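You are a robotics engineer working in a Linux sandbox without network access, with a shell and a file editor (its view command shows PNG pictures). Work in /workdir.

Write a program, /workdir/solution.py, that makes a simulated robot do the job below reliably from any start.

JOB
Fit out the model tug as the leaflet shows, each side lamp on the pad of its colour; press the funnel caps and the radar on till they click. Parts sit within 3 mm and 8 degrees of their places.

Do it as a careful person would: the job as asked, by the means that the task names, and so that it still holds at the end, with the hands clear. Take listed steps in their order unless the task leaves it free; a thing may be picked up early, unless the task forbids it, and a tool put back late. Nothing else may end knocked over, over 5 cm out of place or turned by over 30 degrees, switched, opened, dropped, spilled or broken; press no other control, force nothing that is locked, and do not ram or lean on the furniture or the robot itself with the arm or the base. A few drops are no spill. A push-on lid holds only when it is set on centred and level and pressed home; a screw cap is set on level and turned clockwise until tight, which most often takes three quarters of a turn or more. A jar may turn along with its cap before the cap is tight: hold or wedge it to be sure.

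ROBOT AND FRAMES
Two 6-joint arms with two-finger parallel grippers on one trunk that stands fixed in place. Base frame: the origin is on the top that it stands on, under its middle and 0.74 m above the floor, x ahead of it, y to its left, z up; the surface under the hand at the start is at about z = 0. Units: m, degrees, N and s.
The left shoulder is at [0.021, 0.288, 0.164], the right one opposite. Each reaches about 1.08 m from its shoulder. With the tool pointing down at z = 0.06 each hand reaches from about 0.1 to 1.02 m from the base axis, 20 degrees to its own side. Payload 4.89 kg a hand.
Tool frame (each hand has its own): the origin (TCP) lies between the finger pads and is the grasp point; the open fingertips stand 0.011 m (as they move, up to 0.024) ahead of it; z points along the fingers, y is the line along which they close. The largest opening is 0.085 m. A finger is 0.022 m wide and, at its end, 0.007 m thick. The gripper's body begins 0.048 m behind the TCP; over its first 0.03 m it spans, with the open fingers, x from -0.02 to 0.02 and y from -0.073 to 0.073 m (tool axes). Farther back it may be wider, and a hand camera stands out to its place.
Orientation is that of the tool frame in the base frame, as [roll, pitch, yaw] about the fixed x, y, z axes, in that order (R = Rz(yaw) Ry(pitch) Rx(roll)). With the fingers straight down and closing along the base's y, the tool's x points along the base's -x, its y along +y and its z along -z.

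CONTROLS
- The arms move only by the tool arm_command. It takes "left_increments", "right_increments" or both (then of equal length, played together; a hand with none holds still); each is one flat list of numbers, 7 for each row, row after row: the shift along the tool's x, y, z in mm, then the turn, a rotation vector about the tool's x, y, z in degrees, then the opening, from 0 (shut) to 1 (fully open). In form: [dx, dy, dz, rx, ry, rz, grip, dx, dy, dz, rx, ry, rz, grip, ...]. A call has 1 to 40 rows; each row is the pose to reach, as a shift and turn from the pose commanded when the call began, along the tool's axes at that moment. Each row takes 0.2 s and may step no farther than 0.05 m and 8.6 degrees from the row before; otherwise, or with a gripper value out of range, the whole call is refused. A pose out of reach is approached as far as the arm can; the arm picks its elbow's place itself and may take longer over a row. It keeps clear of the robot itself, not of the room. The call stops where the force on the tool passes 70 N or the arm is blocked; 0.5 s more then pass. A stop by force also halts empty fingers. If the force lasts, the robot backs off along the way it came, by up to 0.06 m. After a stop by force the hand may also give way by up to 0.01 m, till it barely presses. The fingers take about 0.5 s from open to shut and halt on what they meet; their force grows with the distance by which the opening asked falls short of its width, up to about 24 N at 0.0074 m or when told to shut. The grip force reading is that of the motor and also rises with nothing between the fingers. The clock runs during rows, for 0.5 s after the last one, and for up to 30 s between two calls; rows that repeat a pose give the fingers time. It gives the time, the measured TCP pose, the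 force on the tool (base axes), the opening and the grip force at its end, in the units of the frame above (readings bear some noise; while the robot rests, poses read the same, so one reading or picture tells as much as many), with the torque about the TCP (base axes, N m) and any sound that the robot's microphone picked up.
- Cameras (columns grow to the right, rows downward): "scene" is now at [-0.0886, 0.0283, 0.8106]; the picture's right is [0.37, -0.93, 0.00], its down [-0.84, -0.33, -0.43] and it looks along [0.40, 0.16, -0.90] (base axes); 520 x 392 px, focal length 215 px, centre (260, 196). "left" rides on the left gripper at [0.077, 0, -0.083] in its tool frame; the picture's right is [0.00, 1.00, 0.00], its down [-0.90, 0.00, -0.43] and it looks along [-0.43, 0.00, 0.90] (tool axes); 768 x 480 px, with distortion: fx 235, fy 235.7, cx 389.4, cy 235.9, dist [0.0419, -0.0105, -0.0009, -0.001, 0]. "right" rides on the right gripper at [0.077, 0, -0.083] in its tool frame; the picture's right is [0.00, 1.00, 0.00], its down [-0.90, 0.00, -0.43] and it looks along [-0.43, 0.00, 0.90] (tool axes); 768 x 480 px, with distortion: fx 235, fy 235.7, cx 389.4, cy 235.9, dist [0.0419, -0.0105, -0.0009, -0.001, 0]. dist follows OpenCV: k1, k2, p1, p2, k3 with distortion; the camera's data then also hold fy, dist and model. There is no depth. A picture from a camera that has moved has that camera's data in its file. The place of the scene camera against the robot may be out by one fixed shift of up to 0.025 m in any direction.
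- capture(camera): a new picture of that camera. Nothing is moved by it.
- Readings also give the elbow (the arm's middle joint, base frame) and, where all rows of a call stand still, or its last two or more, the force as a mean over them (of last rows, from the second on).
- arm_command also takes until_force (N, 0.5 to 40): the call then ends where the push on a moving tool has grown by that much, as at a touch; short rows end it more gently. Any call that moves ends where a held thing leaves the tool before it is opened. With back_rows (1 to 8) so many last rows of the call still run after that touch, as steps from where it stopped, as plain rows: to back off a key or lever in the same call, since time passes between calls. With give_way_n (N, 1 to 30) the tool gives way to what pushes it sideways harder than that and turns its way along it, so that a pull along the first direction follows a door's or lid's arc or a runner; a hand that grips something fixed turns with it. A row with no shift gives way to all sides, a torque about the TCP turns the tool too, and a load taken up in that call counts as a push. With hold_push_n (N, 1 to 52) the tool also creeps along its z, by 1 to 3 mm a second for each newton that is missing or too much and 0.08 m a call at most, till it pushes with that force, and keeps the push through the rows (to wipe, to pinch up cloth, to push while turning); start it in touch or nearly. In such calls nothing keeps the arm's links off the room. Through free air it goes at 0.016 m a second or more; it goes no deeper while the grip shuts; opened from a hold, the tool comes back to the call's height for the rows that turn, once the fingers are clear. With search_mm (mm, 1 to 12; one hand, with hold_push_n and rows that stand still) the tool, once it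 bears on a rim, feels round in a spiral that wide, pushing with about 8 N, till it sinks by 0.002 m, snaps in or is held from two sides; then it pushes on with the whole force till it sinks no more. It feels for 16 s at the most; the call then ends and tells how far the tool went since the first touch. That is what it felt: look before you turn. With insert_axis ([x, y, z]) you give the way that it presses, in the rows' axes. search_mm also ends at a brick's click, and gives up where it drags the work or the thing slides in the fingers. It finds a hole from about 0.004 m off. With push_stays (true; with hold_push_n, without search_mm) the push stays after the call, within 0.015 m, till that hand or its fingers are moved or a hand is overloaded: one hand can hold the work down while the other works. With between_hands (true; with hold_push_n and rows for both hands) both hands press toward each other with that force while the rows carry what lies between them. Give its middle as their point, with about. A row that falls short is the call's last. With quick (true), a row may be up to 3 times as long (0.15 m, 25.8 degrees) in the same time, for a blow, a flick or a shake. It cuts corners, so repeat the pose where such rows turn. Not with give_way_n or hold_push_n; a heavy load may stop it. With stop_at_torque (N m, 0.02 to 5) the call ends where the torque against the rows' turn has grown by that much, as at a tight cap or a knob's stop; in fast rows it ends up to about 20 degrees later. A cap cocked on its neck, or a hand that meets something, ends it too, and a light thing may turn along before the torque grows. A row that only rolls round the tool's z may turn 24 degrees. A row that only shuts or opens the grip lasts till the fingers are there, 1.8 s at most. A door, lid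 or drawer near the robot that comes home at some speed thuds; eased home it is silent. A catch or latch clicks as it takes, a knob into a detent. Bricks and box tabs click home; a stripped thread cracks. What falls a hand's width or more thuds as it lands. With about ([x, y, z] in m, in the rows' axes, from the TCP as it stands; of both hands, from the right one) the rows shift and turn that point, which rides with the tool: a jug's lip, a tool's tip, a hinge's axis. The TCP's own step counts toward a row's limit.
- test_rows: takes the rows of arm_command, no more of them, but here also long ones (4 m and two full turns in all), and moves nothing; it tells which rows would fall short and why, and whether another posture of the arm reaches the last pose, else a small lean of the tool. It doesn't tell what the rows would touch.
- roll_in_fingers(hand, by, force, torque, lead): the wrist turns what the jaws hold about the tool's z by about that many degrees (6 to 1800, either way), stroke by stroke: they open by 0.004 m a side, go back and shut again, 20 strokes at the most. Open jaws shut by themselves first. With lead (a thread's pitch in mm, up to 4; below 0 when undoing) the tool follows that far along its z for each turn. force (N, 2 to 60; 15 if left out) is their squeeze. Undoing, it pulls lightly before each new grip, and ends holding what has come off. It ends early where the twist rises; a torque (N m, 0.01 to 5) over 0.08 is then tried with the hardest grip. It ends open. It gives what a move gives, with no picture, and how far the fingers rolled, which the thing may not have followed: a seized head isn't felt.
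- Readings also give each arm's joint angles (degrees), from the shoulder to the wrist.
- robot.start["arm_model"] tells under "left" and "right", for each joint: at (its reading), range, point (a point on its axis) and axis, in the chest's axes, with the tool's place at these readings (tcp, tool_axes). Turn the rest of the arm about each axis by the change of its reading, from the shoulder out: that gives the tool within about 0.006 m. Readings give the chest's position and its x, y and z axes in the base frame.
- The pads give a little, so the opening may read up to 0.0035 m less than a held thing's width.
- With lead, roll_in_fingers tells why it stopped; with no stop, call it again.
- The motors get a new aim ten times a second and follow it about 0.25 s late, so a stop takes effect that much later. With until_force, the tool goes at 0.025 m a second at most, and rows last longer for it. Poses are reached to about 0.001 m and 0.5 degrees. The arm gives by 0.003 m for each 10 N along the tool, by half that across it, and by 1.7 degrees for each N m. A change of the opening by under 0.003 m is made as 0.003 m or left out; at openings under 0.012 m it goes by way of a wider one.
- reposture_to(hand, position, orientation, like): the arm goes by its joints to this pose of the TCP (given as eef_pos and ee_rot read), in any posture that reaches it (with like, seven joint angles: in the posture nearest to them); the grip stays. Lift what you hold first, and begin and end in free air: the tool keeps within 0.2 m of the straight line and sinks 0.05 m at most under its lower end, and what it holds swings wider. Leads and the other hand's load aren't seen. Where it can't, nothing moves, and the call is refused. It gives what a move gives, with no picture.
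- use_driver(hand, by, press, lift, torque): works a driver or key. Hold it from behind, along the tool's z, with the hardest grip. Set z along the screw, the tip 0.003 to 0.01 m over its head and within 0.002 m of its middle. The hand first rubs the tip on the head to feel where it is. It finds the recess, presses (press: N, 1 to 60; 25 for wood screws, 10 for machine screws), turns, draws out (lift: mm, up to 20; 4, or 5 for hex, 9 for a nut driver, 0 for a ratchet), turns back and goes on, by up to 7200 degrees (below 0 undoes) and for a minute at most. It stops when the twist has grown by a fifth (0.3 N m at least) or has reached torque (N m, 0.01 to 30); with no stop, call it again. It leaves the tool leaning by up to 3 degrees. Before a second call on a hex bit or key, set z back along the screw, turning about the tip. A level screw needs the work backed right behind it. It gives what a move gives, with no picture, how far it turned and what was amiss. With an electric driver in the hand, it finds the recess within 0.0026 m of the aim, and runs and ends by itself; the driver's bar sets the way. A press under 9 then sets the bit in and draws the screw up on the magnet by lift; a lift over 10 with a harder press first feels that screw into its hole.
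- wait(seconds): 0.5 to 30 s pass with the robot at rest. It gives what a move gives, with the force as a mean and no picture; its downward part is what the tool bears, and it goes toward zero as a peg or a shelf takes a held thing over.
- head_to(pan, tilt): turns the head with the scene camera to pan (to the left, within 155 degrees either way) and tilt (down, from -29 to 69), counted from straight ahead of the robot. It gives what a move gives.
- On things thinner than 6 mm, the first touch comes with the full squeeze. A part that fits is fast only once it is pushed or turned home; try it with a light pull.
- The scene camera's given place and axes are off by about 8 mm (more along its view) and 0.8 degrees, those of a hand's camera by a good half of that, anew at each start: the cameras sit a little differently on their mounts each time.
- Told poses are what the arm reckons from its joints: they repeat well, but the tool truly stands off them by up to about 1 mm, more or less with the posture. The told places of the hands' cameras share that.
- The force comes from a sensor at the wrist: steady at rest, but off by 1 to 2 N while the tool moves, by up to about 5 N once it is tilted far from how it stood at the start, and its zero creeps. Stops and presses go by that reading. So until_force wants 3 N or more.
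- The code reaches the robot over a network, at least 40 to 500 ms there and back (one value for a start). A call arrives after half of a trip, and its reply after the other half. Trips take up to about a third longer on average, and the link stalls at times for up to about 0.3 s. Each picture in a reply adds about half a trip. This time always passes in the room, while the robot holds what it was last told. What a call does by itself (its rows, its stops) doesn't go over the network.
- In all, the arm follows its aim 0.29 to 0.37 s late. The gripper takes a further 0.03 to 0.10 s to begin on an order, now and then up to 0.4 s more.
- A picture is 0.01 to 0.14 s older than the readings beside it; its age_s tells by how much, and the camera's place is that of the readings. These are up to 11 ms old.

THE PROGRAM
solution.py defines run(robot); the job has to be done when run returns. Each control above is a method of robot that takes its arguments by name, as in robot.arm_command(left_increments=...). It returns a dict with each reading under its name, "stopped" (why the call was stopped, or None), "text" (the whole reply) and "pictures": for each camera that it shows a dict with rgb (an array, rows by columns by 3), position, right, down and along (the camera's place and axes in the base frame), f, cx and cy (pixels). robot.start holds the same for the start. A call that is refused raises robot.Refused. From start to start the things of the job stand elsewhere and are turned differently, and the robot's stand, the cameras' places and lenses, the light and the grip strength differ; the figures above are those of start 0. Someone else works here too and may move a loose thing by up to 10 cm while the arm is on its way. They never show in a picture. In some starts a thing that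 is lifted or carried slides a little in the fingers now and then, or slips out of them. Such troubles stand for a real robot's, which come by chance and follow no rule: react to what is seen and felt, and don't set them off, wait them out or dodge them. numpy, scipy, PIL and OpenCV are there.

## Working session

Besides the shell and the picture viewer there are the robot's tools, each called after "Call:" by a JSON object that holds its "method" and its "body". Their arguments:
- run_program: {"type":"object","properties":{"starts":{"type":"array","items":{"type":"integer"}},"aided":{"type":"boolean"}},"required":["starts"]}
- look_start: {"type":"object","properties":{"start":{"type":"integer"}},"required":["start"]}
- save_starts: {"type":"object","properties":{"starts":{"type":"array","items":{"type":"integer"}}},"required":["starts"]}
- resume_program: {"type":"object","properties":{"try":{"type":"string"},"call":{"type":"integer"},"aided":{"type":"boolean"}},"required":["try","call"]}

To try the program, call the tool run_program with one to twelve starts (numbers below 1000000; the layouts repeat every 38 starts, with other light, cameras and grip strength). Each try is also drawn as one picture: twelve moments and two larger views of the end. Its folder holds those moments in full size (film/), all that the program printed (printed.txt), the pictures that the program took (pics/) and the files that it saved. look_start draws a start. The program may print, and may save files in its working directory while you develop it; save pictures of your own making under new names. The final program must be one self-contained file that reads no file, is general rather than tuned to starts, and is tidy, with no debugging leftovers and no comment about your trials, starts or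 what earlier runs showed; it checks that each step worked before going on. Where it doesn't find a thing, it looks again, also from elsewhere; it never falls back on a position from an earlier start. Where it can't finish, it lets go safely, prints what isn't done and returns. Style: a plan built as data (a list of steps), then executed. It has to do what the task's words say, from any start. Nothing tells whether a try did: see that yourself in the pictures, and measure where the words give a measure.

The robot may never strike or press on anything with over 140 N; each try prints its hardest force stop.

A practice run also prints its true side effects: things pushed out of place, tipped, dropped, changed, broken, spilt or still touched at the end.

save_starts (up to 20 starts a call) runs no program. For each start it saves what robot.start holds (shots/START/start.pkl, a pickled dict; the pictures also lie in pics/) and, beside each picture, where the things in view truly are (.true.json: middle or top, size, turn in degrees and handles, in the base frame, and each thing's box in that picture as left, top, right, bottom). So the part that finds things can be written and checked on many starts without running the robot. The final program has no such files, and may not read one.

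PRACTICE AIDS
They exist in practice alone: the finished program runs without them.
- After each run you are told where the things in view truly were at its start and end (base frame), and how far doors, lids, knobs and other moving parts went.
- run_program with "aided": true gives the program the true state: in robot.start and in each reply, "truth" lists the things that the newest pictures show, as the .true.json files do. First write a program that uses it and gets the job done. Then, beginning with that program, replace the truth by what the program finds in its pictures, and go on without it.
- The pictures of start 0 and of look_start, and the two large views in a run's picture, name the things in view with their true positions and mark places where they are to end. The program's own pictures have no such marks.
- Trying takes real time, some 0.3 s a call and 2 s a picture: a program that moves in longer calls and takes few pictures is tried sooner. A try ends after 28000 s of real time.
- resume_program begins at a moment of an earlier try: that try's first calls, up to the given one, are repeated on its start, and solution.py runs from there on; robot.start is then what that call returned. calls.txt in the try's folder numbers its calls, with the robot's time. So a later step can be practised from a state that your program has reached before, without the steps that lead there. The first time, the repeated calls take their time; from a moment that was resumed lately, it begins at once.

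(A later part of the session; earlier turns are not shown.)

```bash
cd /workdir; cat src/j_plan.py src/k_hand.py src/l_job.py src/z_dev.py
```

```text
# ---------------------------------------------------------------- the plan

@dataclass(frozen=True)
class Step:
    """A part, the seat of its foot in the hull's frame (mm), whether it has to click, and the colour of its pad."""
    part: str
    seat: tuple
    click: bool = False
    pad: str = None


# In the leaflet's order.
PLAN = [
    Step("bollard", (-148, 22, 66)), Step("bollard", (-148, -22, 66)),
    Step("bollard", (108, 27, 66)), Step("bollard", (108, -27, 66)), Step("capstan", (140, 0, 66)),
    Step("work boat", (-112, 0, 66)), Step("winch", (-66, 0, 66)),
    Step("deckhouse", (22, 0, 66)),
    Step("funnel", (-16, 15, 93.8)), Step("funnel", (-16, -15, 93.8)), Step("wheelhouse", (51, 0, 93.8)),
    Step("funnel cap", (-16, 15, 133.5), click=True), Step("funnel cap", (-16, -15, 133.5), click=True), Step("roof", (51, 0, 123.6)),
    Step("searchlight", (72, 0, 135.4)),
    Step("green lamp", (51, -21, 135.5), pad="green"), Step("red lamp", (51, 21, 135.5), pad="red"),
    Step("mast", (32, 0, 135.4)),
    Step("radar", (32, 0, 190.4), click=True),
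]


# ---------------------------------------------------------------- driving a hand

class Trouble(Exception):
    """Something went otherwise than planned."""


class Obstructed(Trouble):
    """The hand can't go, or take hold, where it was meant to."""


class Hand:
    """One arm with its gripper and camera. Tool is its measured pose, aim the one last commanded."""

    def __init__(self, robot, name):
        self.robot, self.name, self.side = robot, name, SIDES[name]
        self.opening, self.held, self.clicked = WIDEST, None, False
        self.note(robot.start)
        self.aim, self.camera = self.tool, Camera(robot.start["pictures"][name], self.tool)

    def note(self, reply):
        position, angles, self.width = (reply[f"{self.name}_{key}"] for key in ("eef_pos", "ee_rot", "grip_width"))
        self.force = np.array(reply[f"{self.name}_contact_force"])  #dev
        self.tool = pose(position, Rotation.from_euler("xyz", angles, degrees=True).as_matrix())
        self.clicked |= any(line.startswith("heard") and ("snap" in line or "click" in line) for line in reply["text"].splitlines())

    def send(self, poses, **options):
        """One command, with a row for each tool pose. Returns why it was cut short, if it was."""
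        rows = [[*D[:3, 3] / MM, *np.degrees(rotvec(D[:3, :3])), self.opening / WIDEST] for D in inverse(self.aim) @ poses]
        try:
            reply = self.robot.arm_command(**{f"{self.name}_increments": np.ravel(rows).tolist()}, **options)
        except self.robot.Refused as refusal:
            raise Obstructed(f"a move was refused: {refusal}") from None
        self.note(reply)
        cut = reply["stopped"] or ("the arm fell short" if "out of reach" in reply["text"] else "")
        self.aim = self.tool if cut or "hold_push_n" in options else rigid(poses[-1])
        if "left the tool" in cut:
            raise Trouble("the part slipped out of the fingers")
        return cut

    def play(self, path):
        """Moves through tool poses in free air. If it is stopped, it goes a little way back."""
        way = [self.aim, *path]
        for first in range(0, len(path), 20):
            if cut := self.send(path[first:first + 20]):
                reached = int(np.argmin([distance(T, self.tool) + twist(T, self.tool) / 300 for T in way[:first + 21]]))
                for T in way[max(0, reached - 3):reached + 1][::-1]:
                    self.send(self.rows_to(T))
                raise Obstructed(cut)
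        if distance(self.tool, path[-1]) > 0.0025 or twist(self.tool, path[-1]) > 1.5:
            self.aim = self.tool
            self.send(self.rows_to(path[-1]) + path[-1:])

    def rows_to(self, goal, step=0.03):
        count = min(int(max(distance(self.aim, goal) / step, twist(self.aim, goal) / 6)) + 1, 39)
        return [between(self.aim, goal, (k + 1) / count) for k in range(count)]

    def line(self, goal, step=0.03):
        self.play(self.rows_to(goal, step) + [goal])

    def feel(self, goal, force, step=MM):
        """Moves straight toward a tool pose till the push has grown by this force. Returns whether it did."""
        cut = self.send(self.rows_to(goal, step), until_force=force)
        if cut and "as was asked" not in cut:
            raise Obstructed(cut)
        return bool(cut)

    def set_opening(self, opening):
        self.opening = min(opening, WIDEST)
        self.send([self.aim] * 2)

    def look(self):
        picture = self.robot.capture(camera=self.name)["pictures"][self.name]
        riders = [Body("hand", hand_shape(round(self.width, 3)), np.eye(4), rides=True), *filter(None, [self.held])]
        return View(self.camera.straighten(picture["rgb"]), self.camera, self.tool, riders)


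# ---------------------------------------------------------------- doing the job

# Where the left hand's camera stands to survey the table, with the tool's yaw and lean; the right hand mirrors it.
SURVEY = [((0.17, 0.10, 0.27), 0, 10), ((0.28, 0.13, 0.25), 0, -5), ((0.41, 0.10, 0.26), 0, 15), ((0.41, 0.33, 0.26), 0, 10),
          ((0.30, 0.36, 0.26), 0, 25), ((0.33, 0.30, 0.26), -80, 10), ((0.30, 0.08, 0.25), -90, 10), ((0.34, 0.27, 0.25), 70, 10),
          ((0.24, 0.16, 0.25), 70, 5)]
MOVES_PER_STEP, SEARCHES_PER_STEP = 16, 3


class Job:
    def __init__(self, robot):
        self.hands = {name: Hand(robot, name) for name in SIDES}
        self.world, self.hand, self.refused = World(), None, []
        self.way_out = None  # the pose to which the working hand withdraws while it is down among the things

    # Moving about: one hand works while the other is parked.

    def travel(self, goal, opening=WIDEST):
        hand = self.hand
        hand.opening = hand.opening if hand.held else opening
        path = Space(self.world, hand.side).route(hand.aim, goal, max(hand.opening, hand.width), hand.held)
        if path is None:
            raise Obstructed("there is no clear way")
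        hand.play(path)

    def withdraw(self):
        if self.way_out is not None:
            goal, self.way_out = self.way_out, None
            self.hand.line(goal, 0.012)

    def use(self, name):
        """Parks the hand that is at work, unless it is the named one, which then takes over."""
        if self.hand and self.hand.name != name:
            self.travel(forward(PARK_JOINTS, self.hand.side))
        self.hand = self.hands.get(name)
        return self.hand

    # Looking.

    def look_from(self, name, T):
        """A list with the picture from this tool pose; an empty one if the hand can't get there."""
        try:
            self.use(name)
            self.travel(T)
        except Obstructed:
            return []
        return [self.hand.look()]

    def prepare(self):
        """Parks both hands, surveys the table and calibrates the cameras on what they saw."""
        world, hands, overview = self.world, [self.hands["right"], self.hands["left"]], []
        for hand in hands:
            hand.line(shifted(hand.aim, UP * (0.45 - hand.aim[2, 3])))
        for change in ((0, 0, 0, 0, 0, 0), (-15, 0, 25, 25, 0, -15), (-15, 10, 25, 35, 0, -45)):
            for hand in hands:
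                hand.play(sweep(hand.aim, forward(PARK_JOINTS + change, hand.side), hand.side))
                overview.append(hand.look())
                if any(change):
                    hand.play(sweep(hand.aim, forward(PARK_JOINTS, hand.side), hand.side))
            if world.find_room(overview):
                break
        else:
            raise Trouble("the mat, the leaflet or the hull is not to be seen")
        views = self.survey(0)
        pads = [aim_at_pads([view for view in views if view.camera is hand.camera], hand.width) for hand in hands]
        world.find_room(overview + views[::2])
        world.calibrate(views, pads)
        world.find_parts(views)
        world.calibrate(views, pads)
        dev.surveyed(self)  #dev

    def survey(self, scatter):
        """Pictures of the whole table, from places scattered by so much round the usual ones."""
        views = []
        for hand in sorted(self.hands.values(), key=lambda hand: hand is not self.hand):
            space = Space(self.world, hand.side)
            for position, yaw, lean in SURVEY:
                T = tool_down(position + RANDOM.uniform(-scatter, scatter, 3), yaw + 1000 * RANDOM.uniform(-scatter, scatter), lean)
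                T = mirrored(T @ pose(-hand.camera.pose[:3, 3] * (1, hand.side, 1)), hand.side)
                choices = (shifted(T, (0, -inward * hand.side, lift)) for inward in (0, 0.04, 0.08, 0.12) for lift in (0, 0.03, 0.06, 0.1))
                T = next((T for T in choices if space.hand_gap(T, WIDEST) >= FAR and space.arm_gap(T) > -0.005), None)
                views += [] if T is None else self.look_from(hand.name, T)
        return views

    def views_of(self, spot, count, subject=None, reaches=(0.17, 0.2, 0.24, 0.3)):
        """Close pictures of a spot from differing directions."""
        spaces, views, offers = {name: Space(self.world, side) for name, side in SIDES.items()}, [], []
        others = [body for body in self.world.bodies if body is not subject]
        for hand, yaw, lean in itertools.product(self.hands.values(), ANY[::2], (-12, 5, 25, 45)):
            for reach in reaches:
                T = tool_down(spot, yaw, lean) @ pose(-apply(hand.camera.pose, (0, 0, reach)))
                view = View(None, hand.camera, T, [])
                if spaces[hand.name].arm_gap(T) > 0.005 and spaces[hand.name].hand_gap(T, WIDEST) >= FAR:
                    if not view.hidden(apply(inverse(view.pose), spot[None]), others)[0]:
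                        offers.append((hand, view, 8 * reach + 0.5 * (lean > 30)))
                    break

        def cost(offer):
            hand, view, base = offer
            alike = sum(2 * np.exp(-angle_between(view.pose[:3, 2], other.pose[:3, 2]) / 25) for other in views)
            return base + alike + (twist(hand.tool, view.tool) / 300 if hand is self.hand else 0.8) + abs(joints_for(view.tool, hand.side)[5]) / 500

        for _ in range(2 * count):
            if offers and len(views) < count:
                offers.sort(key=cost)
                hand, view, _ = offers.pop(0)
                views += self.look_from(hand.name, view.tool)
        return views

    def inspect(self, part):
        """Finds out anew, from close by, whether and how a loose part lies at its place or near it."""
        world = self.world
        views = self.views_of(part.centre, 3, part)
        world.loose.remove(part)
        found = world.recognise(part.name, part.centre, views)
        dev.log("inspect", part.name, *([found.mark, dev.change(part.pose, found.pose), tilt(found.pose)] if found else []))  #dev
        if found and found.mark > max(0.5, 0.6 * part.mark):
            found.views, found.sure = views, True
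            world.loose.append(found)
        else:
            world.find_parts(views, [part.name], max(0.55, 0.6 * part.mark))

    def search_table(self):
        """Finds all loose parts anew."""
        views = self.survey(0.03)
        self.world.loose = []
        self.find_hull(views, self.world.hull.centre)
        self.world.find_parts(views)
        dev.surveyed(self)  #dev

    def find_hull(self, views, focus):
        """Brings the hull's pose up to date. Returns whether it was about where it was thought to be."""
        world = self.world
        if world.track_hull(views, focus):
            return True
        self.withdraw()
        views = [self.hand.look()] if self.hand.held else self.views_of(world.hull.centre + 0.03 * UP, 3, world.hull, (0.34, 0.4))
        if not world.find_hull(views):
            raise Trouble("the hull is not to be found")
        return False

    # Handling.

    def pick(self, move):
        world, hand, part = self.world, self.use(move.hand), move.part
        self.travel(shifted(part.pose @ move.tool, move.way), move.opening)
        for _ in range(3):
            before, part.sure = part.pose, False
            if not world.confirm(part, hand.look()):
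                raise Trouble(f"the {part.name} is not where it was")
            if distance(before @ move.tool, part.pose @ move.tool) < 0.0015 and twist(before, part.pose) < 3:
                break
            hand.line(shifted(part.pose @ move.tool, move.way))
        grasp, back = part.pose @ move.tool, unit(move.way)
        self.way_out = shifted(grasp, move.way)
        if hand.feel(shifted(grasp, 0.004 * back), 6, 0.005) or hand.feel(grasp, 6, 0.002):
            if distance(hand.tool, grasp) > 0.003:
                raise Obstructed(f"the fingers met something on the way to the {part.name}")
        dev.log("at grasp", dev.change(grasp, hand.tool), hand.force)  #dev
        hand.set_opening(0)
        dev.log("width", hand.width * 1000, move.width * 1000, hand.force)  #dev
        if not -0.004 < hand.width - move.width < 0.003:
            raise (Trouble if hand.width < 0.002 else Obstructed)(f"the fingers did not close on the {part.name} as they should")
        world.loose.remove(part)
        error = inverse(hand.tool) @ grasp
        settled = pose(error[:3, 3] * (1, 0, 1), from_rotvec(rotvec(error[:3, :3]) * (0, 1, 0)))
        hand.held = replace(part, pose=settled @ inverse(move.tool), rides=True, views=[])
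        world.settle_held(hand.held, hand.look())
        self.withdraw()

    def look_at_held(self):
        """A picture from the working hand, by which the part's pose in the fingers is brought up to date."""
        view = self.hand.look()
        if self.hand.width < 0.002:
            raise Trouble("the part slipped out of the fingers")
        self.world.track_held(self.hand.held, view)
        return view

    def let_go(self):
        """Opens the fingers just enough and lifts the hand away. Returns the part as it was left."""
        hand = self.hand
        part, hand.held = replace(hand.held, pose=hand.tool @ hand.held.pose, rides=False), None
        hand.set_opening(hand.width + LET_GO)
        self.way_out = shifted(hand.aim, UP * standoff(part, part.pose))
        return part

    def put_down(self, goal):
        hand, held = self.hand, self.hand.held
        self.travel(shifted(goal @ inverse(held.pose), UP * standoff(held, goal)))
        self.look_at_held()
        rest, self.way_out = goal @ inverse(held.pose), hand.aim
        if not hand.feel(shifted(rest, UP * 0.006), 4, 0.005):
            hand.feel(shifted(rest, -UP * 0.004), 3)
        part = self.let_go()
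        part.sure = tilt(goal) < 45
        self.world.loose.append(part)
        self.withdraw()

    def fit_on(self, place):
        """Sets the held part on its pegs and lets go of it; place is its pose there in the hull's frame. Returns the part."""
        world, hand, held = self.world, self.hand, self.hand.held

        def above(height):
            return world.hull.pose @ place @ pose(UP * height) @ inverse(held.pose)

        def offset():
            return (inverse(world.hull.pose @ place) @ hand.tool @ held.pose)[:3, 3]

        def move_by(x, y, z):
            return shifted(hand.aim, (world.hull.pose @ place)[:3, :3] @ (x, y, z))

        def sight():
            if not self.find_hull([self.look_at_held()], apply(world.hull.pose, place[:3, 3])):
                raise Trouble("the hull has moved")

        self.travel(shifted(above(0), UP * standoff(held, place)))
        sight()
        self.way_out = shifted(above(0), UP * standoff(held, place))
        hand.line(above(PEG_HEIGHT + 0.008), 0.012)
        for attempt in range(4):
            sight()
            hand.line(above(PEG_HEIGHT + 0.003))
            dev.log("lined up", offset() * 1000)  #dev
            if np.linalg.norm(offset()[:2]) > 0.0004:
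                hand.line(move_by(*-0.6 * offset()[:2], -MM))
            hand.clicked = False
            hand.feel(move_by(0, 0, -offset()[2] - 0.007), 8)
            dev.log("lowered", offset() * 1000)  #dev
            if attempt and offset()[2] > 0.005:
                hand.send([hand.aim] * 2, hold_push_n=10, search_mm=2 + attempt, insert_axis=(-above(0)[:3, :3].T @ world.hull.pose[:3, 2]).tolist())
                dev.log("searched", offset() * 1000, dev.text()[1:])  #dev
            if offset()[2] < 0.005:
                break
            hand.line(move_by(0, 0, PEG_HEIGHT + 0.005 - offset()[2]))
        else:
            raise Trouble(f"the {held.name} does not go onto its peg")
        if offset()[2] > 0.0015:
            hand.feel(move_by(0, 0, -offset()[2] - 0.006), 13)
            dev.log("pushed", offset() * 1000)  #dev
        return self.let_go()

    def check(self, part, place):
        """Makes sure by eye that a part just let go of sits at its place in the hull's frame; if not, it is loose again."""
        world = self.world
        part.pose = world.hull.pose @ place
        world.fitted.append(part)
        self.withdraw()
        views = [self.hand.look()]
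        self.find_hull(views, part.centre)
        if world.sits(part, views):
            return
        views = self.views_of(part.centre, 3, part)
        self.find_hull(views, part.centre)
        if not world.sits(part, views):
            world.fitted.remove(part)
            world.loose.append(part)
            part.sure = False
            raise Trouble(f"the {part.name} does not sit as it should")

    def press_home(self, part, name, grasp):
        """Presses on a part's top with the shut fingertips till it clicks; they come as they did for its grasp."""
        hand, axis, attitude = self.use(name), part.pose[:3, 2], grasp[:3, :3]
        tip = (0.008 * np.tanh(-10 * axis @ attitude[:, 0]), 0, fingertip_z(0))
        touching = pose(apply(part.pose, UP * part.shape.corners[:, 2].max()) - attitude @ tip, attitude)
        self.travel(shifted(touching, UP * 0.04), 0)
        self.way_out = hand.aim
        for force in (32, 40, 40):
            hand.line(shifted(touching, 0.004 * axis), 0.012)
            hand.feel(shifted(touching, -0.02 * axis), force)
            dev.log("pressed", force, dev.change(touching, hand.tool), hand.clicked)  #dev
            if hand.clicked:
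                break
        self.withdraw()
        return hand.clicked

    def recover(self):
        """Brings the working hand clear of things and what it holds back to the mat; a part that has fallen is looked for."""
        world, hand, fallen = self.world, self.hand, None
        if hand.held:
            hand.set_opening(0)
            if hand.width < 0.002:
                fallen = self.let_go()
                fallen.pose, fallen.sure = pose((*fallen.centre[:2], MAT_HEIGHT)), False
        elif hand.opening == 0:
            hand.set_opening(hand.width + LET_GO)
        self.withdraw()
        if hand.held:
            self.put_down(Planner(world, hand.name, self.refused).unload(hand.name, hand.tool, hand.held))
        if fallen:
            world.loose.append(fallen)
            self.inspect(fallen)

    # The steps.

    def advance(self, step):
        """Makes the next move toward a step. Returns whether its part is in place."""
        world = self.world
        parts, place = [part for part in world.loose if part.name == step.part], world.place_of(step)
        move = Planner(world, self.hand.name, self.refused).next_move(parts, world.hull.pose @ place)
        dev.log("move", step.part, move and dev.describe(move))  #dev
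        if move is None:
            self.refused.clear()
            self.inspect(min(parts, key=lambda part: part.sure))
            return False
        if not move.part.sure:
            self.inspect(move.part)
            return False
        place, aimed_at = inverse(world.hull.pose) @ move.goal, move.part.pose @ move.tool
        try:
            self.pick(move)
            aimed_at = move.goal @ move.tool
            if not move.final:
                self.put_down(move.goal)
                return False
            part = self.fit_on(place)
        except Obstructed:
            self.refused.append((move.hand, aimed_at))
            raise
        self.last_fit = part, move.hand, self.hand.aim
        self.check(part, place)
        return True

    def carry_out(self, step):
        """Returns whether the step got done."""
        count, searches, upset = len(self.world.fitted), 0, False
        for _ in range(MOVES_PER_STEP):
            try:
                if upset:
                    self.recover()
                    upset = False
                if len(self.world.fitted) > count:
                    if not step.click or self.hands[self.last_fit[1]].clicked or self.press_home(*self.last_fit):
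                        return True
                elif any(part.name == step.part for part in self.world.loose):
                    self.advance(step)
                elif searches < SEARCHES_PER_STEP:
                    searches += 1
                    self.search_table()
            except Trouble as trouble:
                print(f"{step.part}: {trouble}")
                dev.log("TROUBLE", trouble)  #dev
                upset = True
        return False

    def finish(self):
        """Leaves the hands empty and parked."""
        for _ in range(3 if self.hand else 0):
            try:
                self.recover()
                self.use(None)
                return
            except Trouble as trouble:
                print(f"Clearing the hands: {trouble}")


def run(robot):
    robot = dev.wrap(robot)  #dev
    job, steps = Job(robot), list(PLAN)
    try:
        job.prepare()
        dev.checkpoint(job, 0)  #dev
        while steps and job.carry_out(steps[0]):
            steps.pop(0)
            dev.checkpoint(job, len(PLAN) - len(steps))  #dev
    except Trouble as trouble:
        print(trouble)
    finally:
        job.finish()
        dev.finish(job)  #dev
    print("Not done: " + ", ".join(step.part for step in steps) if steps else "The tug is fitted out.")


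class Dev:
    """Recorder for practice runs."""
    def __init__(self): self.calls=[]; self.kept=[]; self.quiet=False; self.clock=0; self.truth=None; self.lines=None; self.states={}; self.replay=None; self.n=0
    def wrap(self, robot):
        import time
        dev=self; self.lines=open('log.txt' if not self.replay else '/workdir/tmp/replay.txt','w',buffering=1); self.time=time
        class R:
            start=robot.start; Refused=robot.Refused
            def __getattr__(s,name):
                def call(**kw):
                    dev.n+=1
                    try: r=getattr(robot,name)(**kw)
                    except robot.Refused as e:
                        dev.calls.append((name,kw,str(e))); raise
                    dev.clock=r.get('clock',dev.clock); dev.truth=r.get('truth') or dev.truth
                    dev.calls.append((name,kw,dev.light(r)))
                    if r.get('stopped') and 'asked' not in r['stopped'] or 'heard' in r['text'] or 'out of reach' in r['text'] or 'leant' in r['text']: dev.log('REPLY',r['stopped'],[l for l in r['text'].split('\n') if not l.startswith(('left_','right_','chest','head ','clock','left joints','right joints'))])
                    return r
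                return call
        self.truth=robot.start.get('truth'); self.calls.append(('start',{},self.light(robot.start)))
        return R()
    def light(self,r):
        r=dict(r)
        if r.get('pictures'): r['pictures']={k:{a:b for a,b in p.items() if a!='rgb'} for k,p in r['pictures'].items()}
        return r
    def log(self,*a):
        def f(v):
            if isinstance(v,(float,np.floating)): return f'{v:.2f}'
            if isinstance(v,np.ndarray): return '['+' '.join(f'{x:.1f}' for x in v.ravel())+']'
            return str(v)
        if self.lines: self.lines.write(f'{self.n} {self.clock:.0f}s '+' '.join(map(f,a))+'\n')
    def change(self,A,B):
        D=inverse(A)@B; return np.r_[D[:3,3]*1000,np.degrees(rotvec(D[:3,:3]))]
    def describe(self,m):
        T=m.part.pose@m.tool; G=m.goal@m.tool
        return f"{'final' if m.final else 'aside'} {m.hand} at {(m.part.centre*1000).round()} w{m.width*1000:.0f} tilt{tilt(m.part.pose):.0f} lean{180-tilt(T):.0f}>{180-tilt(G):.0f} sure={m.part.sure}"
    def keep(self,tag,view,bodies,before=None):
        self.kept.append((self.n,tag,view.tool,view.camera.pose,[(b.name,b.pose,b.rides) for b in bodies],before))
    def surveyed(self,job):
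        w=job.world; self.log('survey',self.time.process_time(),'missing',w.missing(),'hull',w.hull.centre*1000,heading(w.hull.pose[:3,0]),tilt(w.hull.pose),' '.join(f'{b.name}:{b.mark:.2f}' for b in w.loose if b.mark<.8))
    def text(self): return [l for l in self.calls[-1][2]['text'].split('\n') if not l.startswith(('left_','right_','chest','head ','clock','left joints','right joints'))]
    def seated(self,job,place,offset): pass
    def checkpoint(self,job,number):
        import pickle,resource
        w=job.world; self.log('STEP',number,PLAN[number].part if number<len(PLAN) else '','cpu',self.time.process_time(),'MB',resource.getrusage(0).ru_maxrss//1024)
        self.states[number]=dict(n=self.n,mat=w.mat.pose,leaflet=w.leaflet.pose,hull=w.hull.pose,marks=[b.mark for b in w.loose],loose=[(b.name,b.pose,b.sure) for b in w.loose],fitted=[(b.name,b.pose) for b in w.fitted],
            cams={n:h.camera.pose for n,h in job.hands.items()},hand=job.hand and job.hand.name,opening={n:h.opening for n,h in job.hands.items()})
        pickle.dump((self.calls,self.kept,self.states),open('record.pkl','wb'))
    def finish(self,job): self.checkpoint(job,99)


dev=Dev()
```

```bash
cd /workdir; cat src/g_world.py src/f_search.py
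```

```text
# ---------------------------------------------------------------- what is where

KIT = {"deckhouse": 1, "roof": 1, "wheelhouse": 1, "work boat": 1, "funnel": 2, "capstan": 1, "radar": 1, "winch": 1,
       "mast": 1, "funnel cap": 2, "red lamp": 1, "green lamp": 1, "searchlight": 1, "bollard": 4}
ROUND = {"funnel", "capstan", "mast", "funnel cap", "red lamp", "green lamp", "bollard"}
TWO_WAY = {"work boat", "winch", "radar"}


def middle_frame(body):
    return pose(body.centre, rot("z", heading(body.pose[:3, 0])))


class World:
    def __init__(self):
        self.mat = self.leaflet = self.hull = None
        self.loose, self.fitted = [], []

    @property
    def bodies(self):
        return [body for body in (self.leaflet, self.hull, *self.fitted, *self.loose) if body]

    def off_mat(self, points):
        """How far the points lie outside the mat's edge; below 0 inside."""
        offset = np.abs((points[..., :2] - self.mat.pose[:2, 3]) @ self.mat.pose[:2, :2]) - self.mat.shape.corners.max(axis=0)[:2]
        return np.maximum(offset[..., 0], offset[..., 1])

    def floor(self, points):
        return MAT_HEIGHT * (self.off_mat(points) < 0) if self.mat else 0 * points[..., 0]

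    def best_views(self, centre, views, count, ignore=None):
        """Of the views that see this place, near ones from differing directions."""
        others, offers, chosen = [body for body in self.bodies if body is not ignore], [], []
        for view in views:
            point = apply(inverse(view.pose), centre + np.array([[0, 0, 0.006], [0, 0, 0.015]]))
            if point[0, 2] > 0.04 and view.camera.frames(view.camera.project(point), 8).all() and not view.hidden(point, others).any():
                offers.append((view, unit(view.pose[:3, 3] - centre), np.linalg.norm(point[0])))
        while offers and len(chosen) < count:
            offers.sort(key=lambda offer: offer[2] * (1 + sum(np.exp(-angle_between(offer[1], taken[1]) / 20) for taken in chosen)))
            chosen.append(offers.pop(0))
        return [view for view, _, reach in chosen if reach < 2.2 * chosen[0][2]]

    def hinge(self, spot, radius):
        """The axis about which a thing at this spot may tip over the mat's edge; zero if it is far from it."""
        steps = 0.008 * np.eye(3)
        outward = unit(self.off_mat(spot + steps) - self.off_mat(spot - steps))
        return np.cross(UP, outward) * (abs(self.off_mat(spot)) < radius + 0.006)

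    def recognise(self, name, spot, views):
        """The part of this kind that best explains the pictures of a spot, or None."""
        shape = SHAPES[name]
        views = self.best_views(spot, views, 4)
        if not views:
            return None
        windows = [(view, view.window(spot, 1.4 * shape.radius + 0.006, self.bodies)) for view in views]
        hinge = self.hinge(spot, shape.radius)
        found = search(shape, spot, 0.25 * shape.radius, windows, self.floor, shape.rests, hinge)
        if found[0][0] < 0.2:
            return None
        poses = [T for score, T in found if score > found[0][0] - 0.2]
        poses += [T for upright in (True, False) for first in [T for T in poses if (tilt(T) < 45) == upright][:1] for T in self.lookalikes(name, first)]
        options, tipping = [], 8 if hinge.any() else 2
        for T in poses:
            if all(self.differs(name, T, other) for _, other in options):
                body = Body(name, shape, T)
                unknown = Unknown([body], middle_frame(body), (2, 2, 1.5, tipping, tipping, 8))
                edges = fit([unknown], [(view, body) for view in views], self.bodies, (3, 2, 1.5))
                colours = agreement(shape, body.pose[None, :3, :3], body.pose[None, :3, 3], windows)[0]
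                body.mark = edges + colours - 0.25 * (tilt(T) > 135)
                options.append((body, T))
        return max((body for body, _ in options), key=lambda body: body.mark)

    @staticmethod
    def lookalikes(name, T):
        """The poses that fill nearly the same space."""
        shape = SHAPES[name]
        turns = [] if name in ROUND | TWO_WAY else [turn("z", angle) for angle in ((180,) if name == "deckhouse" else (90, 180, 270))]
        if 60 < tilt(T) < 120 and name not in TWO_WAY:
            flip = pose(rotation=T[:3, :3].T @ rot("z", 180) @ T[:3, :3])
            turns += [flip] + [flip @ other for other in turns]
        return [T @ pose(shape.centre) @ other @ pose(-shape.centre) for other in turns]

    @staticmethod
    def differs(name, A, B):
        centre, spin = SHAPES[name].centre, angle_between(A[:3, 0], B[:3, 0])
        spin = 0 if name in ROUND else min(spin, 180 - spin) if name in TWO_WAY else spin
        return spin > 20 or angle_between(A[:3, 2], B[:3, 2]) > 15 or np.linalg.norm(apply(A, centre) - apply(B, centre)) > 0.005

    def taken(self, spot):
        """Whether a known body or the robot stands at this spot."""
        near = [body for body in self.bodies if np.linalg.norm(body.centre - spot) < body.shape.radius + 0.01]
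        return (np.hypot(spot[0] - BASE_XY[0], abs(spot[1]) - BASE_XY[1]) < 0.075 or np.hypot(*spot[:2]) < 0.06 or
                any(solid.depth(apply(inverse(body.pose), spot[None]))[0] > -0.004 for body in near for solid in body.shape.solids))

    def missing(self):
        names = [body.name for body in self.loose + self.fitted]
        return [name for name, count in KIT.items() for _ in range(count - names.count(name))]

    def find_parts(self, views, names=KIT, lowest=0.45):
        """Adds the missing parts that the views show; sure matches go first, so each spot gets the kind that suits it."""
        votes, offers = Votes(views, self.floor, [self.leaflet, self.hull, *self.fitted]), []
        spots = {name: votes.spots(SHAPES[name]) for name in names if name in self.missing()}
        for least, tries in ((1.05, 1), (0.85, 4), (0.7, 8), (lowest, 8)):
            for name in (name for name in spots if name in self.missing()):
                free, count = [spot for spot in spots[name] if not self.taken(spot)], tries * self.missing().count(name)
                offers += filter(None, (self.recognise(name, spot, views) for spot in free[:count]))
                spots[name] = free[count:]
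            for body in sorted(offers, key=lambda body: -body.mark):
                if body.mark > max(least, lowest) and body.name in self.missing() and not self.taken(body.centre):
                    body.sure = body.mark > 0.7 and body.name in ROUND and self.level_height(body) is not None
                    self.loose.append(body)

    def find_large(self, name, spot, spread, views, yaws, slack):
        """The share of the edges of the mat, the leaflet or the hull that the views show, and that thing."""
        shape = SHAPES[name]
        windows = [(view, view.window(np.array(spot), 1, [])) for view in views]
        body = Body(name, shape, search(shape, np.array(spot), spread, windows, self.floor, UP[None], yaws=yaws)[0][1])
        unknown, sightings = Unknown([body], middle_frame(body), slack), [(view, body) for view in views]
        length = "xs" if name == "hull" else "ys"
        flips = [np.eye(4), turn("z", 180)] if name == "hull" else [np.eye(4)]
        fit_from([T @ flip for T in grid(**{length: range(-40, 41, 20)}) for flip in flips], unknown, sightings, [], (12, 7, 4))
        return fit_from(grid(**{length: range(-15, 16, 5)}), unknown, sightings, [], (6, 4, 3)), body

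    def find_room(self, views):
        """Finds the mat, the leaflet behind it and the hull. Returns whether all three show well."""
        self.mat = None
        mat, self.mat = self.find_large("mat", (0.32, 0, 0), 0.06, views, (-15, 15), (10, 10, 0.02, 0.002, 0.002, 3))
        leaflet, self.leaflet = self.find_large("leaflet", apply(self.mat.pose, (0.27, 0, 0)), 0.03, views, (-15, 15), (10, 10, 0.1, 0.02, 0.3, 3))
        hull, self.hull = self.find_large("hull", self.mat.centre - (0.05, 0, 0), 0.08, views, (-180, 180), (10, 10, 2, 2, 2, 5))
        dev.log('room', mat, leaflet, hull)  #dev
        self.hull.mark = 0.8 * hull
        return min(mat, leaflet, hull) > 0.07

    def find_hull(self, views):
        """Finds the hull anew, with what is on it, near where it was. Returns whether it shows well there."""
        yaw, bodies = heading(self.hull.pose[:3, 0]), [self.hull, *self.fitted]
        share, found = self.find_large("hull", self.hull.centre, 0.05, views, (yaw - 60, yaw + 60), (10, 10, 2, 2, 2, 5))
        dev.log("FIND HULL", share, dev.change(self.hull.pose, found.pose))  #dev
        if share > 0.5 * self.hull.mark:
            Unknown(bodies, self.hull.pose, (1,) * 6).move_to(found.pose)
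        return self.track_hull(views, self.hull.centre)

    def level_height(self, body):
        """The height of the floor if the body can only stand level on it, else None."""
        if tilt(body.pose) > 12 or body.pose[2, 3] > MAT_HEIGHT + 0.004:
            return None
        if self.off_mat(apply(body.pose, body.shape.corners[body.shape.corners[:, 2] < MM])).max() < 0.001:
            return MAT_HEIGHT
        return 0.0 if self.off_mat(apply(body.pose, body.shape.cloud)).min() > 0.001 and body.pose[2, 3] < 0.004 else None

    def unknown(self, body, slack):
        """The moves open to a body; one that stands level is first set level on its floor."""
        unknown, height = Unknown([body], middle_frame(body), slack), self.level_height(body)
        if height is not None:
            unknown = Unknown([body], body.pose, (*slack[:2], 0.02, 0.02, 0.02, slack[5]))
            unknown.start = pose((*body.pose[:2, 3], height), turn_onto(body.pose[:3, 2], UP) @ body.pose[:3, :3])
            unknown.move_to(unknown.start)
        return unknown

    def calibrate(self, views, pads):
        """Fits the cameras' mounts and the things' poses to each other; pads are sightings of each hand's own pads."""
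        cameras = [Unknown([view.camera], view.camera.pose, (3, 3, 3, 0.6, 0.6, 0.6)) for view, _ in pads]
        things = [self.unknown(body, (2, 2, 2, 3, 3, 3)) for body in (self.hull, *self.loose)]
        things.append(Unknown([self.mat], self.mat.pose, (3, 3, 0.02, 0.002, 0.002, 1)))
        sightings = [(view, body) for body in self.loose for view in self.best_views(body.centre, views, 6, body)]
        sightings += [(view, body) for body in (self.mat, self.hull) for view in views]
        fit(cameras + things, sightings + pads, self.bodies, (2, 1.5) if self.loose else (6, 4, 2.5, 1.5),
            lambda body, points: 8 if body.rides else 0.3 if body is self.mat else 1)

    def mark(self, body, views):
        """Up to 2: how well the body's edges and colours agree with the views."""
        edges = fit([Unknown([], body.pose, (1,) * 6)], [(view, body) for view in views], self.bodies, (1.5,))
        others = [other for other in self.bodies if other is not body]
        windows = [(view, view.window(body.centre, 1.3 * body.shape.radius, others)) for view in views]
        return edges + agreement(body.shape, body.pose[None, :3, :3], body.pose[None, :3, 3], windows)[0]

    def confirm(self, part, view):
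        """Refits a loose part to a new view. Returns whether it is still about where it was."""
        before, views = part.pose, [view] + part.views * (self.level_height(part) is None)
        fit_from(grid((0, -2, 2), (0, -2, 2)), self.unknown(part, (2, 2, 1, 3, 3, 5)), [(v, part) for v in views], self.bodies, (4, 2.5, 1.5))
        mark = self.mark(part, [view])
        dev.log("confirm", mark, part.mark, dev.change(before, part.pose))  #dev
        dev.keep("confirm", view, [part], before)  #dev
        return mark > 0.55 * part.mark

    def settle_held(self, held, view):
        """Refits a part on which the fingers have just closed; it still rests where it lay."""
        unknown = Unknown([held], pose(held.centre), (0.7, 0.3, 0.3, 1, 1.5, 1))
        share = fit([unknown], [(view, held)], [], (3, 2, 1.5))
        dev.log("settled", share, unknown.moved[:3] * 1000, np.degrees(unknown.moved[3:]))  #dev
        dev.keep("held", view, [held])  #dev

    def track_held(self, held, view):
        """Follows a part in the fingers: either it has stayed as it was, or it has slid down."""
        before, sightings = held.pose, [(view, held)]
        stayed = fit([Unknown([held], pose(held.centre), (0.15, 0.15, 0.15, 0.4, 0.6, 0.4))], sightings, [], (2, 1.5))
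        slid = replace(held, pose=before)
        down = turn_onto(UP, unit(-view.tool[2, :3] * (1, 0, 1)))
        slides = [pose(UP * drop * MM, rot("y", pitch)) for drop in range(2, 13, 2) for pitch in (0, -8, 8)]
        sole = View(view.image, view.camera, view.tool, [body for body in view.riders if body is not held])
        share = fit_from(slides, Unknown([slid], pose(slid.centre, down), (0.4, 0.3, 1.5, 1, 3, 1)), [(sole, slid)], [], (3, 2, 1.5))
        if share > 1.4 * stayed + 0.02:
            held.pose = slid.pose
        dev.log("SLID" if held.pose is slid.pose else "held", stayed, share, (slid.centre - apply(before, held.shape.centre)) * 1000, np.degrees(rotvec(slid.pose[:3, :3] @ before[:3, :3].T)))  #dev
        dev.keep("held", view, [held], before)  #dev

    def track_hull(self, views, focus):
        """Refits the hull with what is on it; edges near the focus count most. Returns whether it is still about where it was."""
        hull, bodies = self.hull, [self.hull, *self.fitted]
        sightings, before = [(view, body) for view in views for body in bodies], self.hull.pose

        def refit():
            return fit([Unknown(bodies, pose(focus, hull.pose[:3, :3]), (2, 2, 1, 0.5, 0.5, 1.5))], sightings, self.bodies, (4, 2.5, 1.5),
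                       lambda body, points: 0.2 + 1 / (1 + np.sum((apply(body.pose, points) - focus) ** 2, axis=1) / 0.04 ** 2))

        share = refit()
        if share < 0.7 * hull.mark:
            offsets = [T @ turn("x", roll) for T in grid((0, -6, 6), (0, -5, 5)) for roll in (0, -4, 4)]
            fit_from(offsets, Unknown(bodies, hull.pose, (4, 4, 2, 3, 1.5, 3)), sightings, self.bodies, (6, 4, 2.5))
            dev.log("HULL refit", share)  #dev
            share = refit()
        dev.log("hull", share, dev.change(before, hull.pose))  #dev
        dev.keep("hull", views[0], bodies)  #dev
        if share < 0.45 * hull.mark:
            Unknown(bodies, hull.pose, (1,) * 6).move_to(before)
            return False
        hull.mark += 0.2 * (share - hull.mark)
        return True

    def sits(self, part, views):
        """Whether the views show a fitted part at its place. Its pose is kept only if they do."""
        seat = part.pose
        fit([Unknown([part], pose(part.centre, seat[:3, :3]), (1, 1, 1, 1.5, 1.5, 6))], [(view, part) for view in views], self.bodies)
        mark, spin = self.mark(part, views), 0 if part.name in ROUND else angle_between(part.pose[:3, 0], seat[:3, 0])
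        dev.log("sits", part.name, mark, part.mark, dev.change(seat, part.pose))  #dev
        dev.keep("sits", views[0], [part], seat)  #dev
        good, part.pose = mark > 0.35 * part.mark and distance(seat, part.pose) < 0.0025 and spin < 5, seat
        part.views = views if part.name == "roof" else []
        return good

    def place_of(self, step):
        """A step's place in the hull's frame; a lamp goes on the side where the roof shows the pad of its colour."""
        place = pose(np.array(step.seat) * MM)
        if step.pad is None:
            return place
        roof = next(body for body in self.fitted if body.name == "roof")
        ring = np.array([(np.cos(a), np.sin(a), 0) for a in np.radians(ANY)]) * 0.0055

        def likeness(place):
            total = 0
            for view in roof.views:
                points = apply(view.seen(self.hull) @ place, ring)
                u, v = np.rint(view.camera.project(points[~view.hidden(points, [roof])])).astype(int).T
                red, green, _ = np.log(view.image[v, u] / 16 + 20).T
                total += np.mean(green - red if step.pad == "green" else red - green) if len(u) else 0
            return total

        dev.log("pads", step.pad, likeness(place), likeness(mirrored(place, -1)))  #dev
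        return max(place, mirrored(place, -1), key=likeness)


# ---------------------------------------------------------------- searching for a shape by its colours

RANDOM = np.random.default_rng(0)


def agreement(shape, rotations, positions, windows):
    """For each pose, up to 1: how far the pictures show the shape's paints inside its outline and not just outside."""
    skin, shell, _ = shape.probes
    points = np.c_[np.r_[skin[:, :3], shell[:, :3]], np.ones(len(skin) + len(shell), np.float32)].T
    total = 0
    for view, codes in windows:
        back = inverse(view.pose)
        R, t = np.float32(back[:3, :3] @ rotations), np.float32(apply(back, positions))
        local = (np.concatenate([R, t[:, :, None]], axis=2).reshape(-1, 4) @ points).reshape(len(R), 3, -1)
        scale = view.camera.focus / np.maximum(local[:, 2], 0.001)
        u, v = (np.clip(local[:, k] * scale + (view.camera.middle[k] + 0.5), 0, view.camera.size[k] - 1).astype(np.int32) for k in (0, 1))
        seen = codes[v, u]
        eye = -np.einsum("hji,hj->hi", R, t)
        facing, one, other = (eye @ normals.T - np.einsum("ij,ij->i", rows[:, :3], normals)
                              for rows, normals in ((skin, skin[:, 3:6]), (shell, shell[:, 6:9]), (shell, shell[:, 9:12])))
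        inner, outer = np.maximum(facing, 0), (one * other < 0) * shell[:, 12]
        inside, outside = np.hsplit(shape_likeness(shape)[seen], [len(skin)])
        inside = np.maximum(0.4 * inside, likeness_table()[skin[:, 6].astype(int), seen[:, :len(skin)]])
        total = total + (inner * (inside - 0.5)).sum(axis=1) / (inner.sum(axis=1) + 1e-9)
        total = total - (outer * (outside - 0.5)).sum(axis=1) / (outer.sum(axis=1) + 1e-9)
    return total / len(windows)


def upright_turns(ups, yaws):
    """Rotations that bring each of these directions of a shape to the top and then turn it about the vertical."""
    axes = np.cross(ups, UP) + [1e-9, 0, 0]
    tilts = Rotation.from_rotvec(unit(axes) * np.arccos(np.clip(unit(ups)[:, 2:], -1, 1)))
    return (Rotation.from_euler("z", np.reshape(yaws, (-1, 1)), degrees=True) * tilts).as_matrix()


def search(shape, spot, spread, windows, floor, ups, hinge=np.zeros(3), yaws=(-180, 180), count=1200):
    """Climbs from many resting poses round a spot, some tipped about the hinge, to those that agree best with the pictures."""
    feet = np.r_[shape.corners[ConvexHull(shape.corners).vertices][::1 + len(shape.corners) // 100], shape.skin[::1 + len(shape.skin) // 120, :3]]
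    free = [np.linalg.norm(hinge), np.linalg.norm(hinge), 1]

    def rated(rotations, centres):
        positions = np.c_[centres, np.zeros(len(centres))] - rotations @ shape.centre
        points = feet @ rotations.transpose(0, 2, 1) + positions[:, None]
        positions[:, 2] += (floor(points) - points[..., 2]).max(axis=1)
        return agreement(shape, rotations, positions, windows), rotations, centres, positions

    picks = np.where(RANDOM.random(count) < 0.4, 0, RANDOM.integers(len(ups), size=count))
    tips = Rotation.from_rotvec(np.maximum(RANDOM.uniform(-0.5, 0.65, (count, 1)), 0) * hinge).as_matrix()
    best = rated(tips @ upright_turns(ups[picks], RANDOM.uniform(*yaws, count)), spot[:2] + RANDOM.normal(0, spread, (count, 2)))
    for keep, step in ((48, 1), (32, 0.8), (24, 0.6), (16, 0.45), (12, 0.3), (10, 0.2), (8, 0.15), (8, 0.1)):
        ranks, standing = np.argsort(-best[0]), best[1][:, 2, 2] > 0.7
        order = np.union1d(ranks[standing[ranks]][:keep // 2], ranks[~standing[ranks]][:keep // 2 + 2])
        rotations, centres = (np.repeat(column[order], 12, axis=0) for column in best[1:3])
        size = step * RANDOM.random((len(centres), 1)) * (np.arange(len(centres)) % 12 > 0)[:, None]
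        turns = RANDOM.normal(0, 0.5, (len(centres), 3)) * size * np.where(RANDOM.random(size.shape) < 0.5, free, UP)
        tried = rated(Rotation.from_rotvec(turns).as_matrix() @ rotations, centres + RANDOM.normal(0, 0.3 * shape.radius, centres.shape) * size)
        winners = tried[0].reshape(-1, 12).argmax(axis=1) + 12 * np.arange(len(order))
        best = [column[winners] for column in tried]
    return [(best[0][k], pose(best[3][k], best[1][k])) for k in np.argsort(-best[0])]


class Votes:
    """The colours that several pictures show just above each cell of the table."""
    CELL = 0.003

    def __init__(self, views, floor, bodies, low=(0.0, -0.58), high=(0.62, 0.62)):
        x, y = np.meshgrid(*(np.arange(a, b, self.CELL) for a, b in zip(low, high)), indexing="ij")
        self.cells = np.stack([x, y, x], axis=-1)
        self.cells[..., 2] = floor(self.cells) + 0.011
        self.ballots, self.turnout = [], np.zeros(x.size, np.float32)
        for view in views:
            points = apply(inverse(view.pose), self.cells.reshape(-1, 3))
            pixels, ranges = view.camera.project(points), np.linalg.norm(points, axis=1)
            rows = np.flatnonzero(view.camera.frames(pixels) & (points[:, 2] > 0.05) & (ranges < 0.45))
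            rows = rows[~view.hidden(points[rows], bodies)]
            u, v = np.rint(pixels[rows]).astype(int).T
            weights = np.float32((0.3 / np.maximum(ranges[rows], 0.2)) ** 3)
            self.ballots.append((rows, colour_codes(view.image[v, u] / 16), weights))
            self.turnout[rows] += weights

    def spots(self, shape):
        """The places where the shape's paints gather in a patch of about its size, likeliest first."""
        tally = np.zeros_like(self.turnout)
        for rows, codes, weights in self.ballots:
            tally[rows] += weights * shape_likeness(shape)[codes]
        tally = (tally / (self.turnout + 0.1)).reshape(self.cells.shape[:2]) ** 2
        size = 0.3 * np.ptp(shape.corners[:, :2], axis=0).min() / self.CELL
        peaks = ndimage.gaussian_filter(tally, size) - 0.8 * ndimage.gaussian_filter(tally, 3 * size)
        tops = (peaks == ndimage.maximum_filter(peaks, int(2 * size) + 5)) & (peaks > 0.04)
        return list(self.cells[tops][np.argsort(-peaks[tops])])
```

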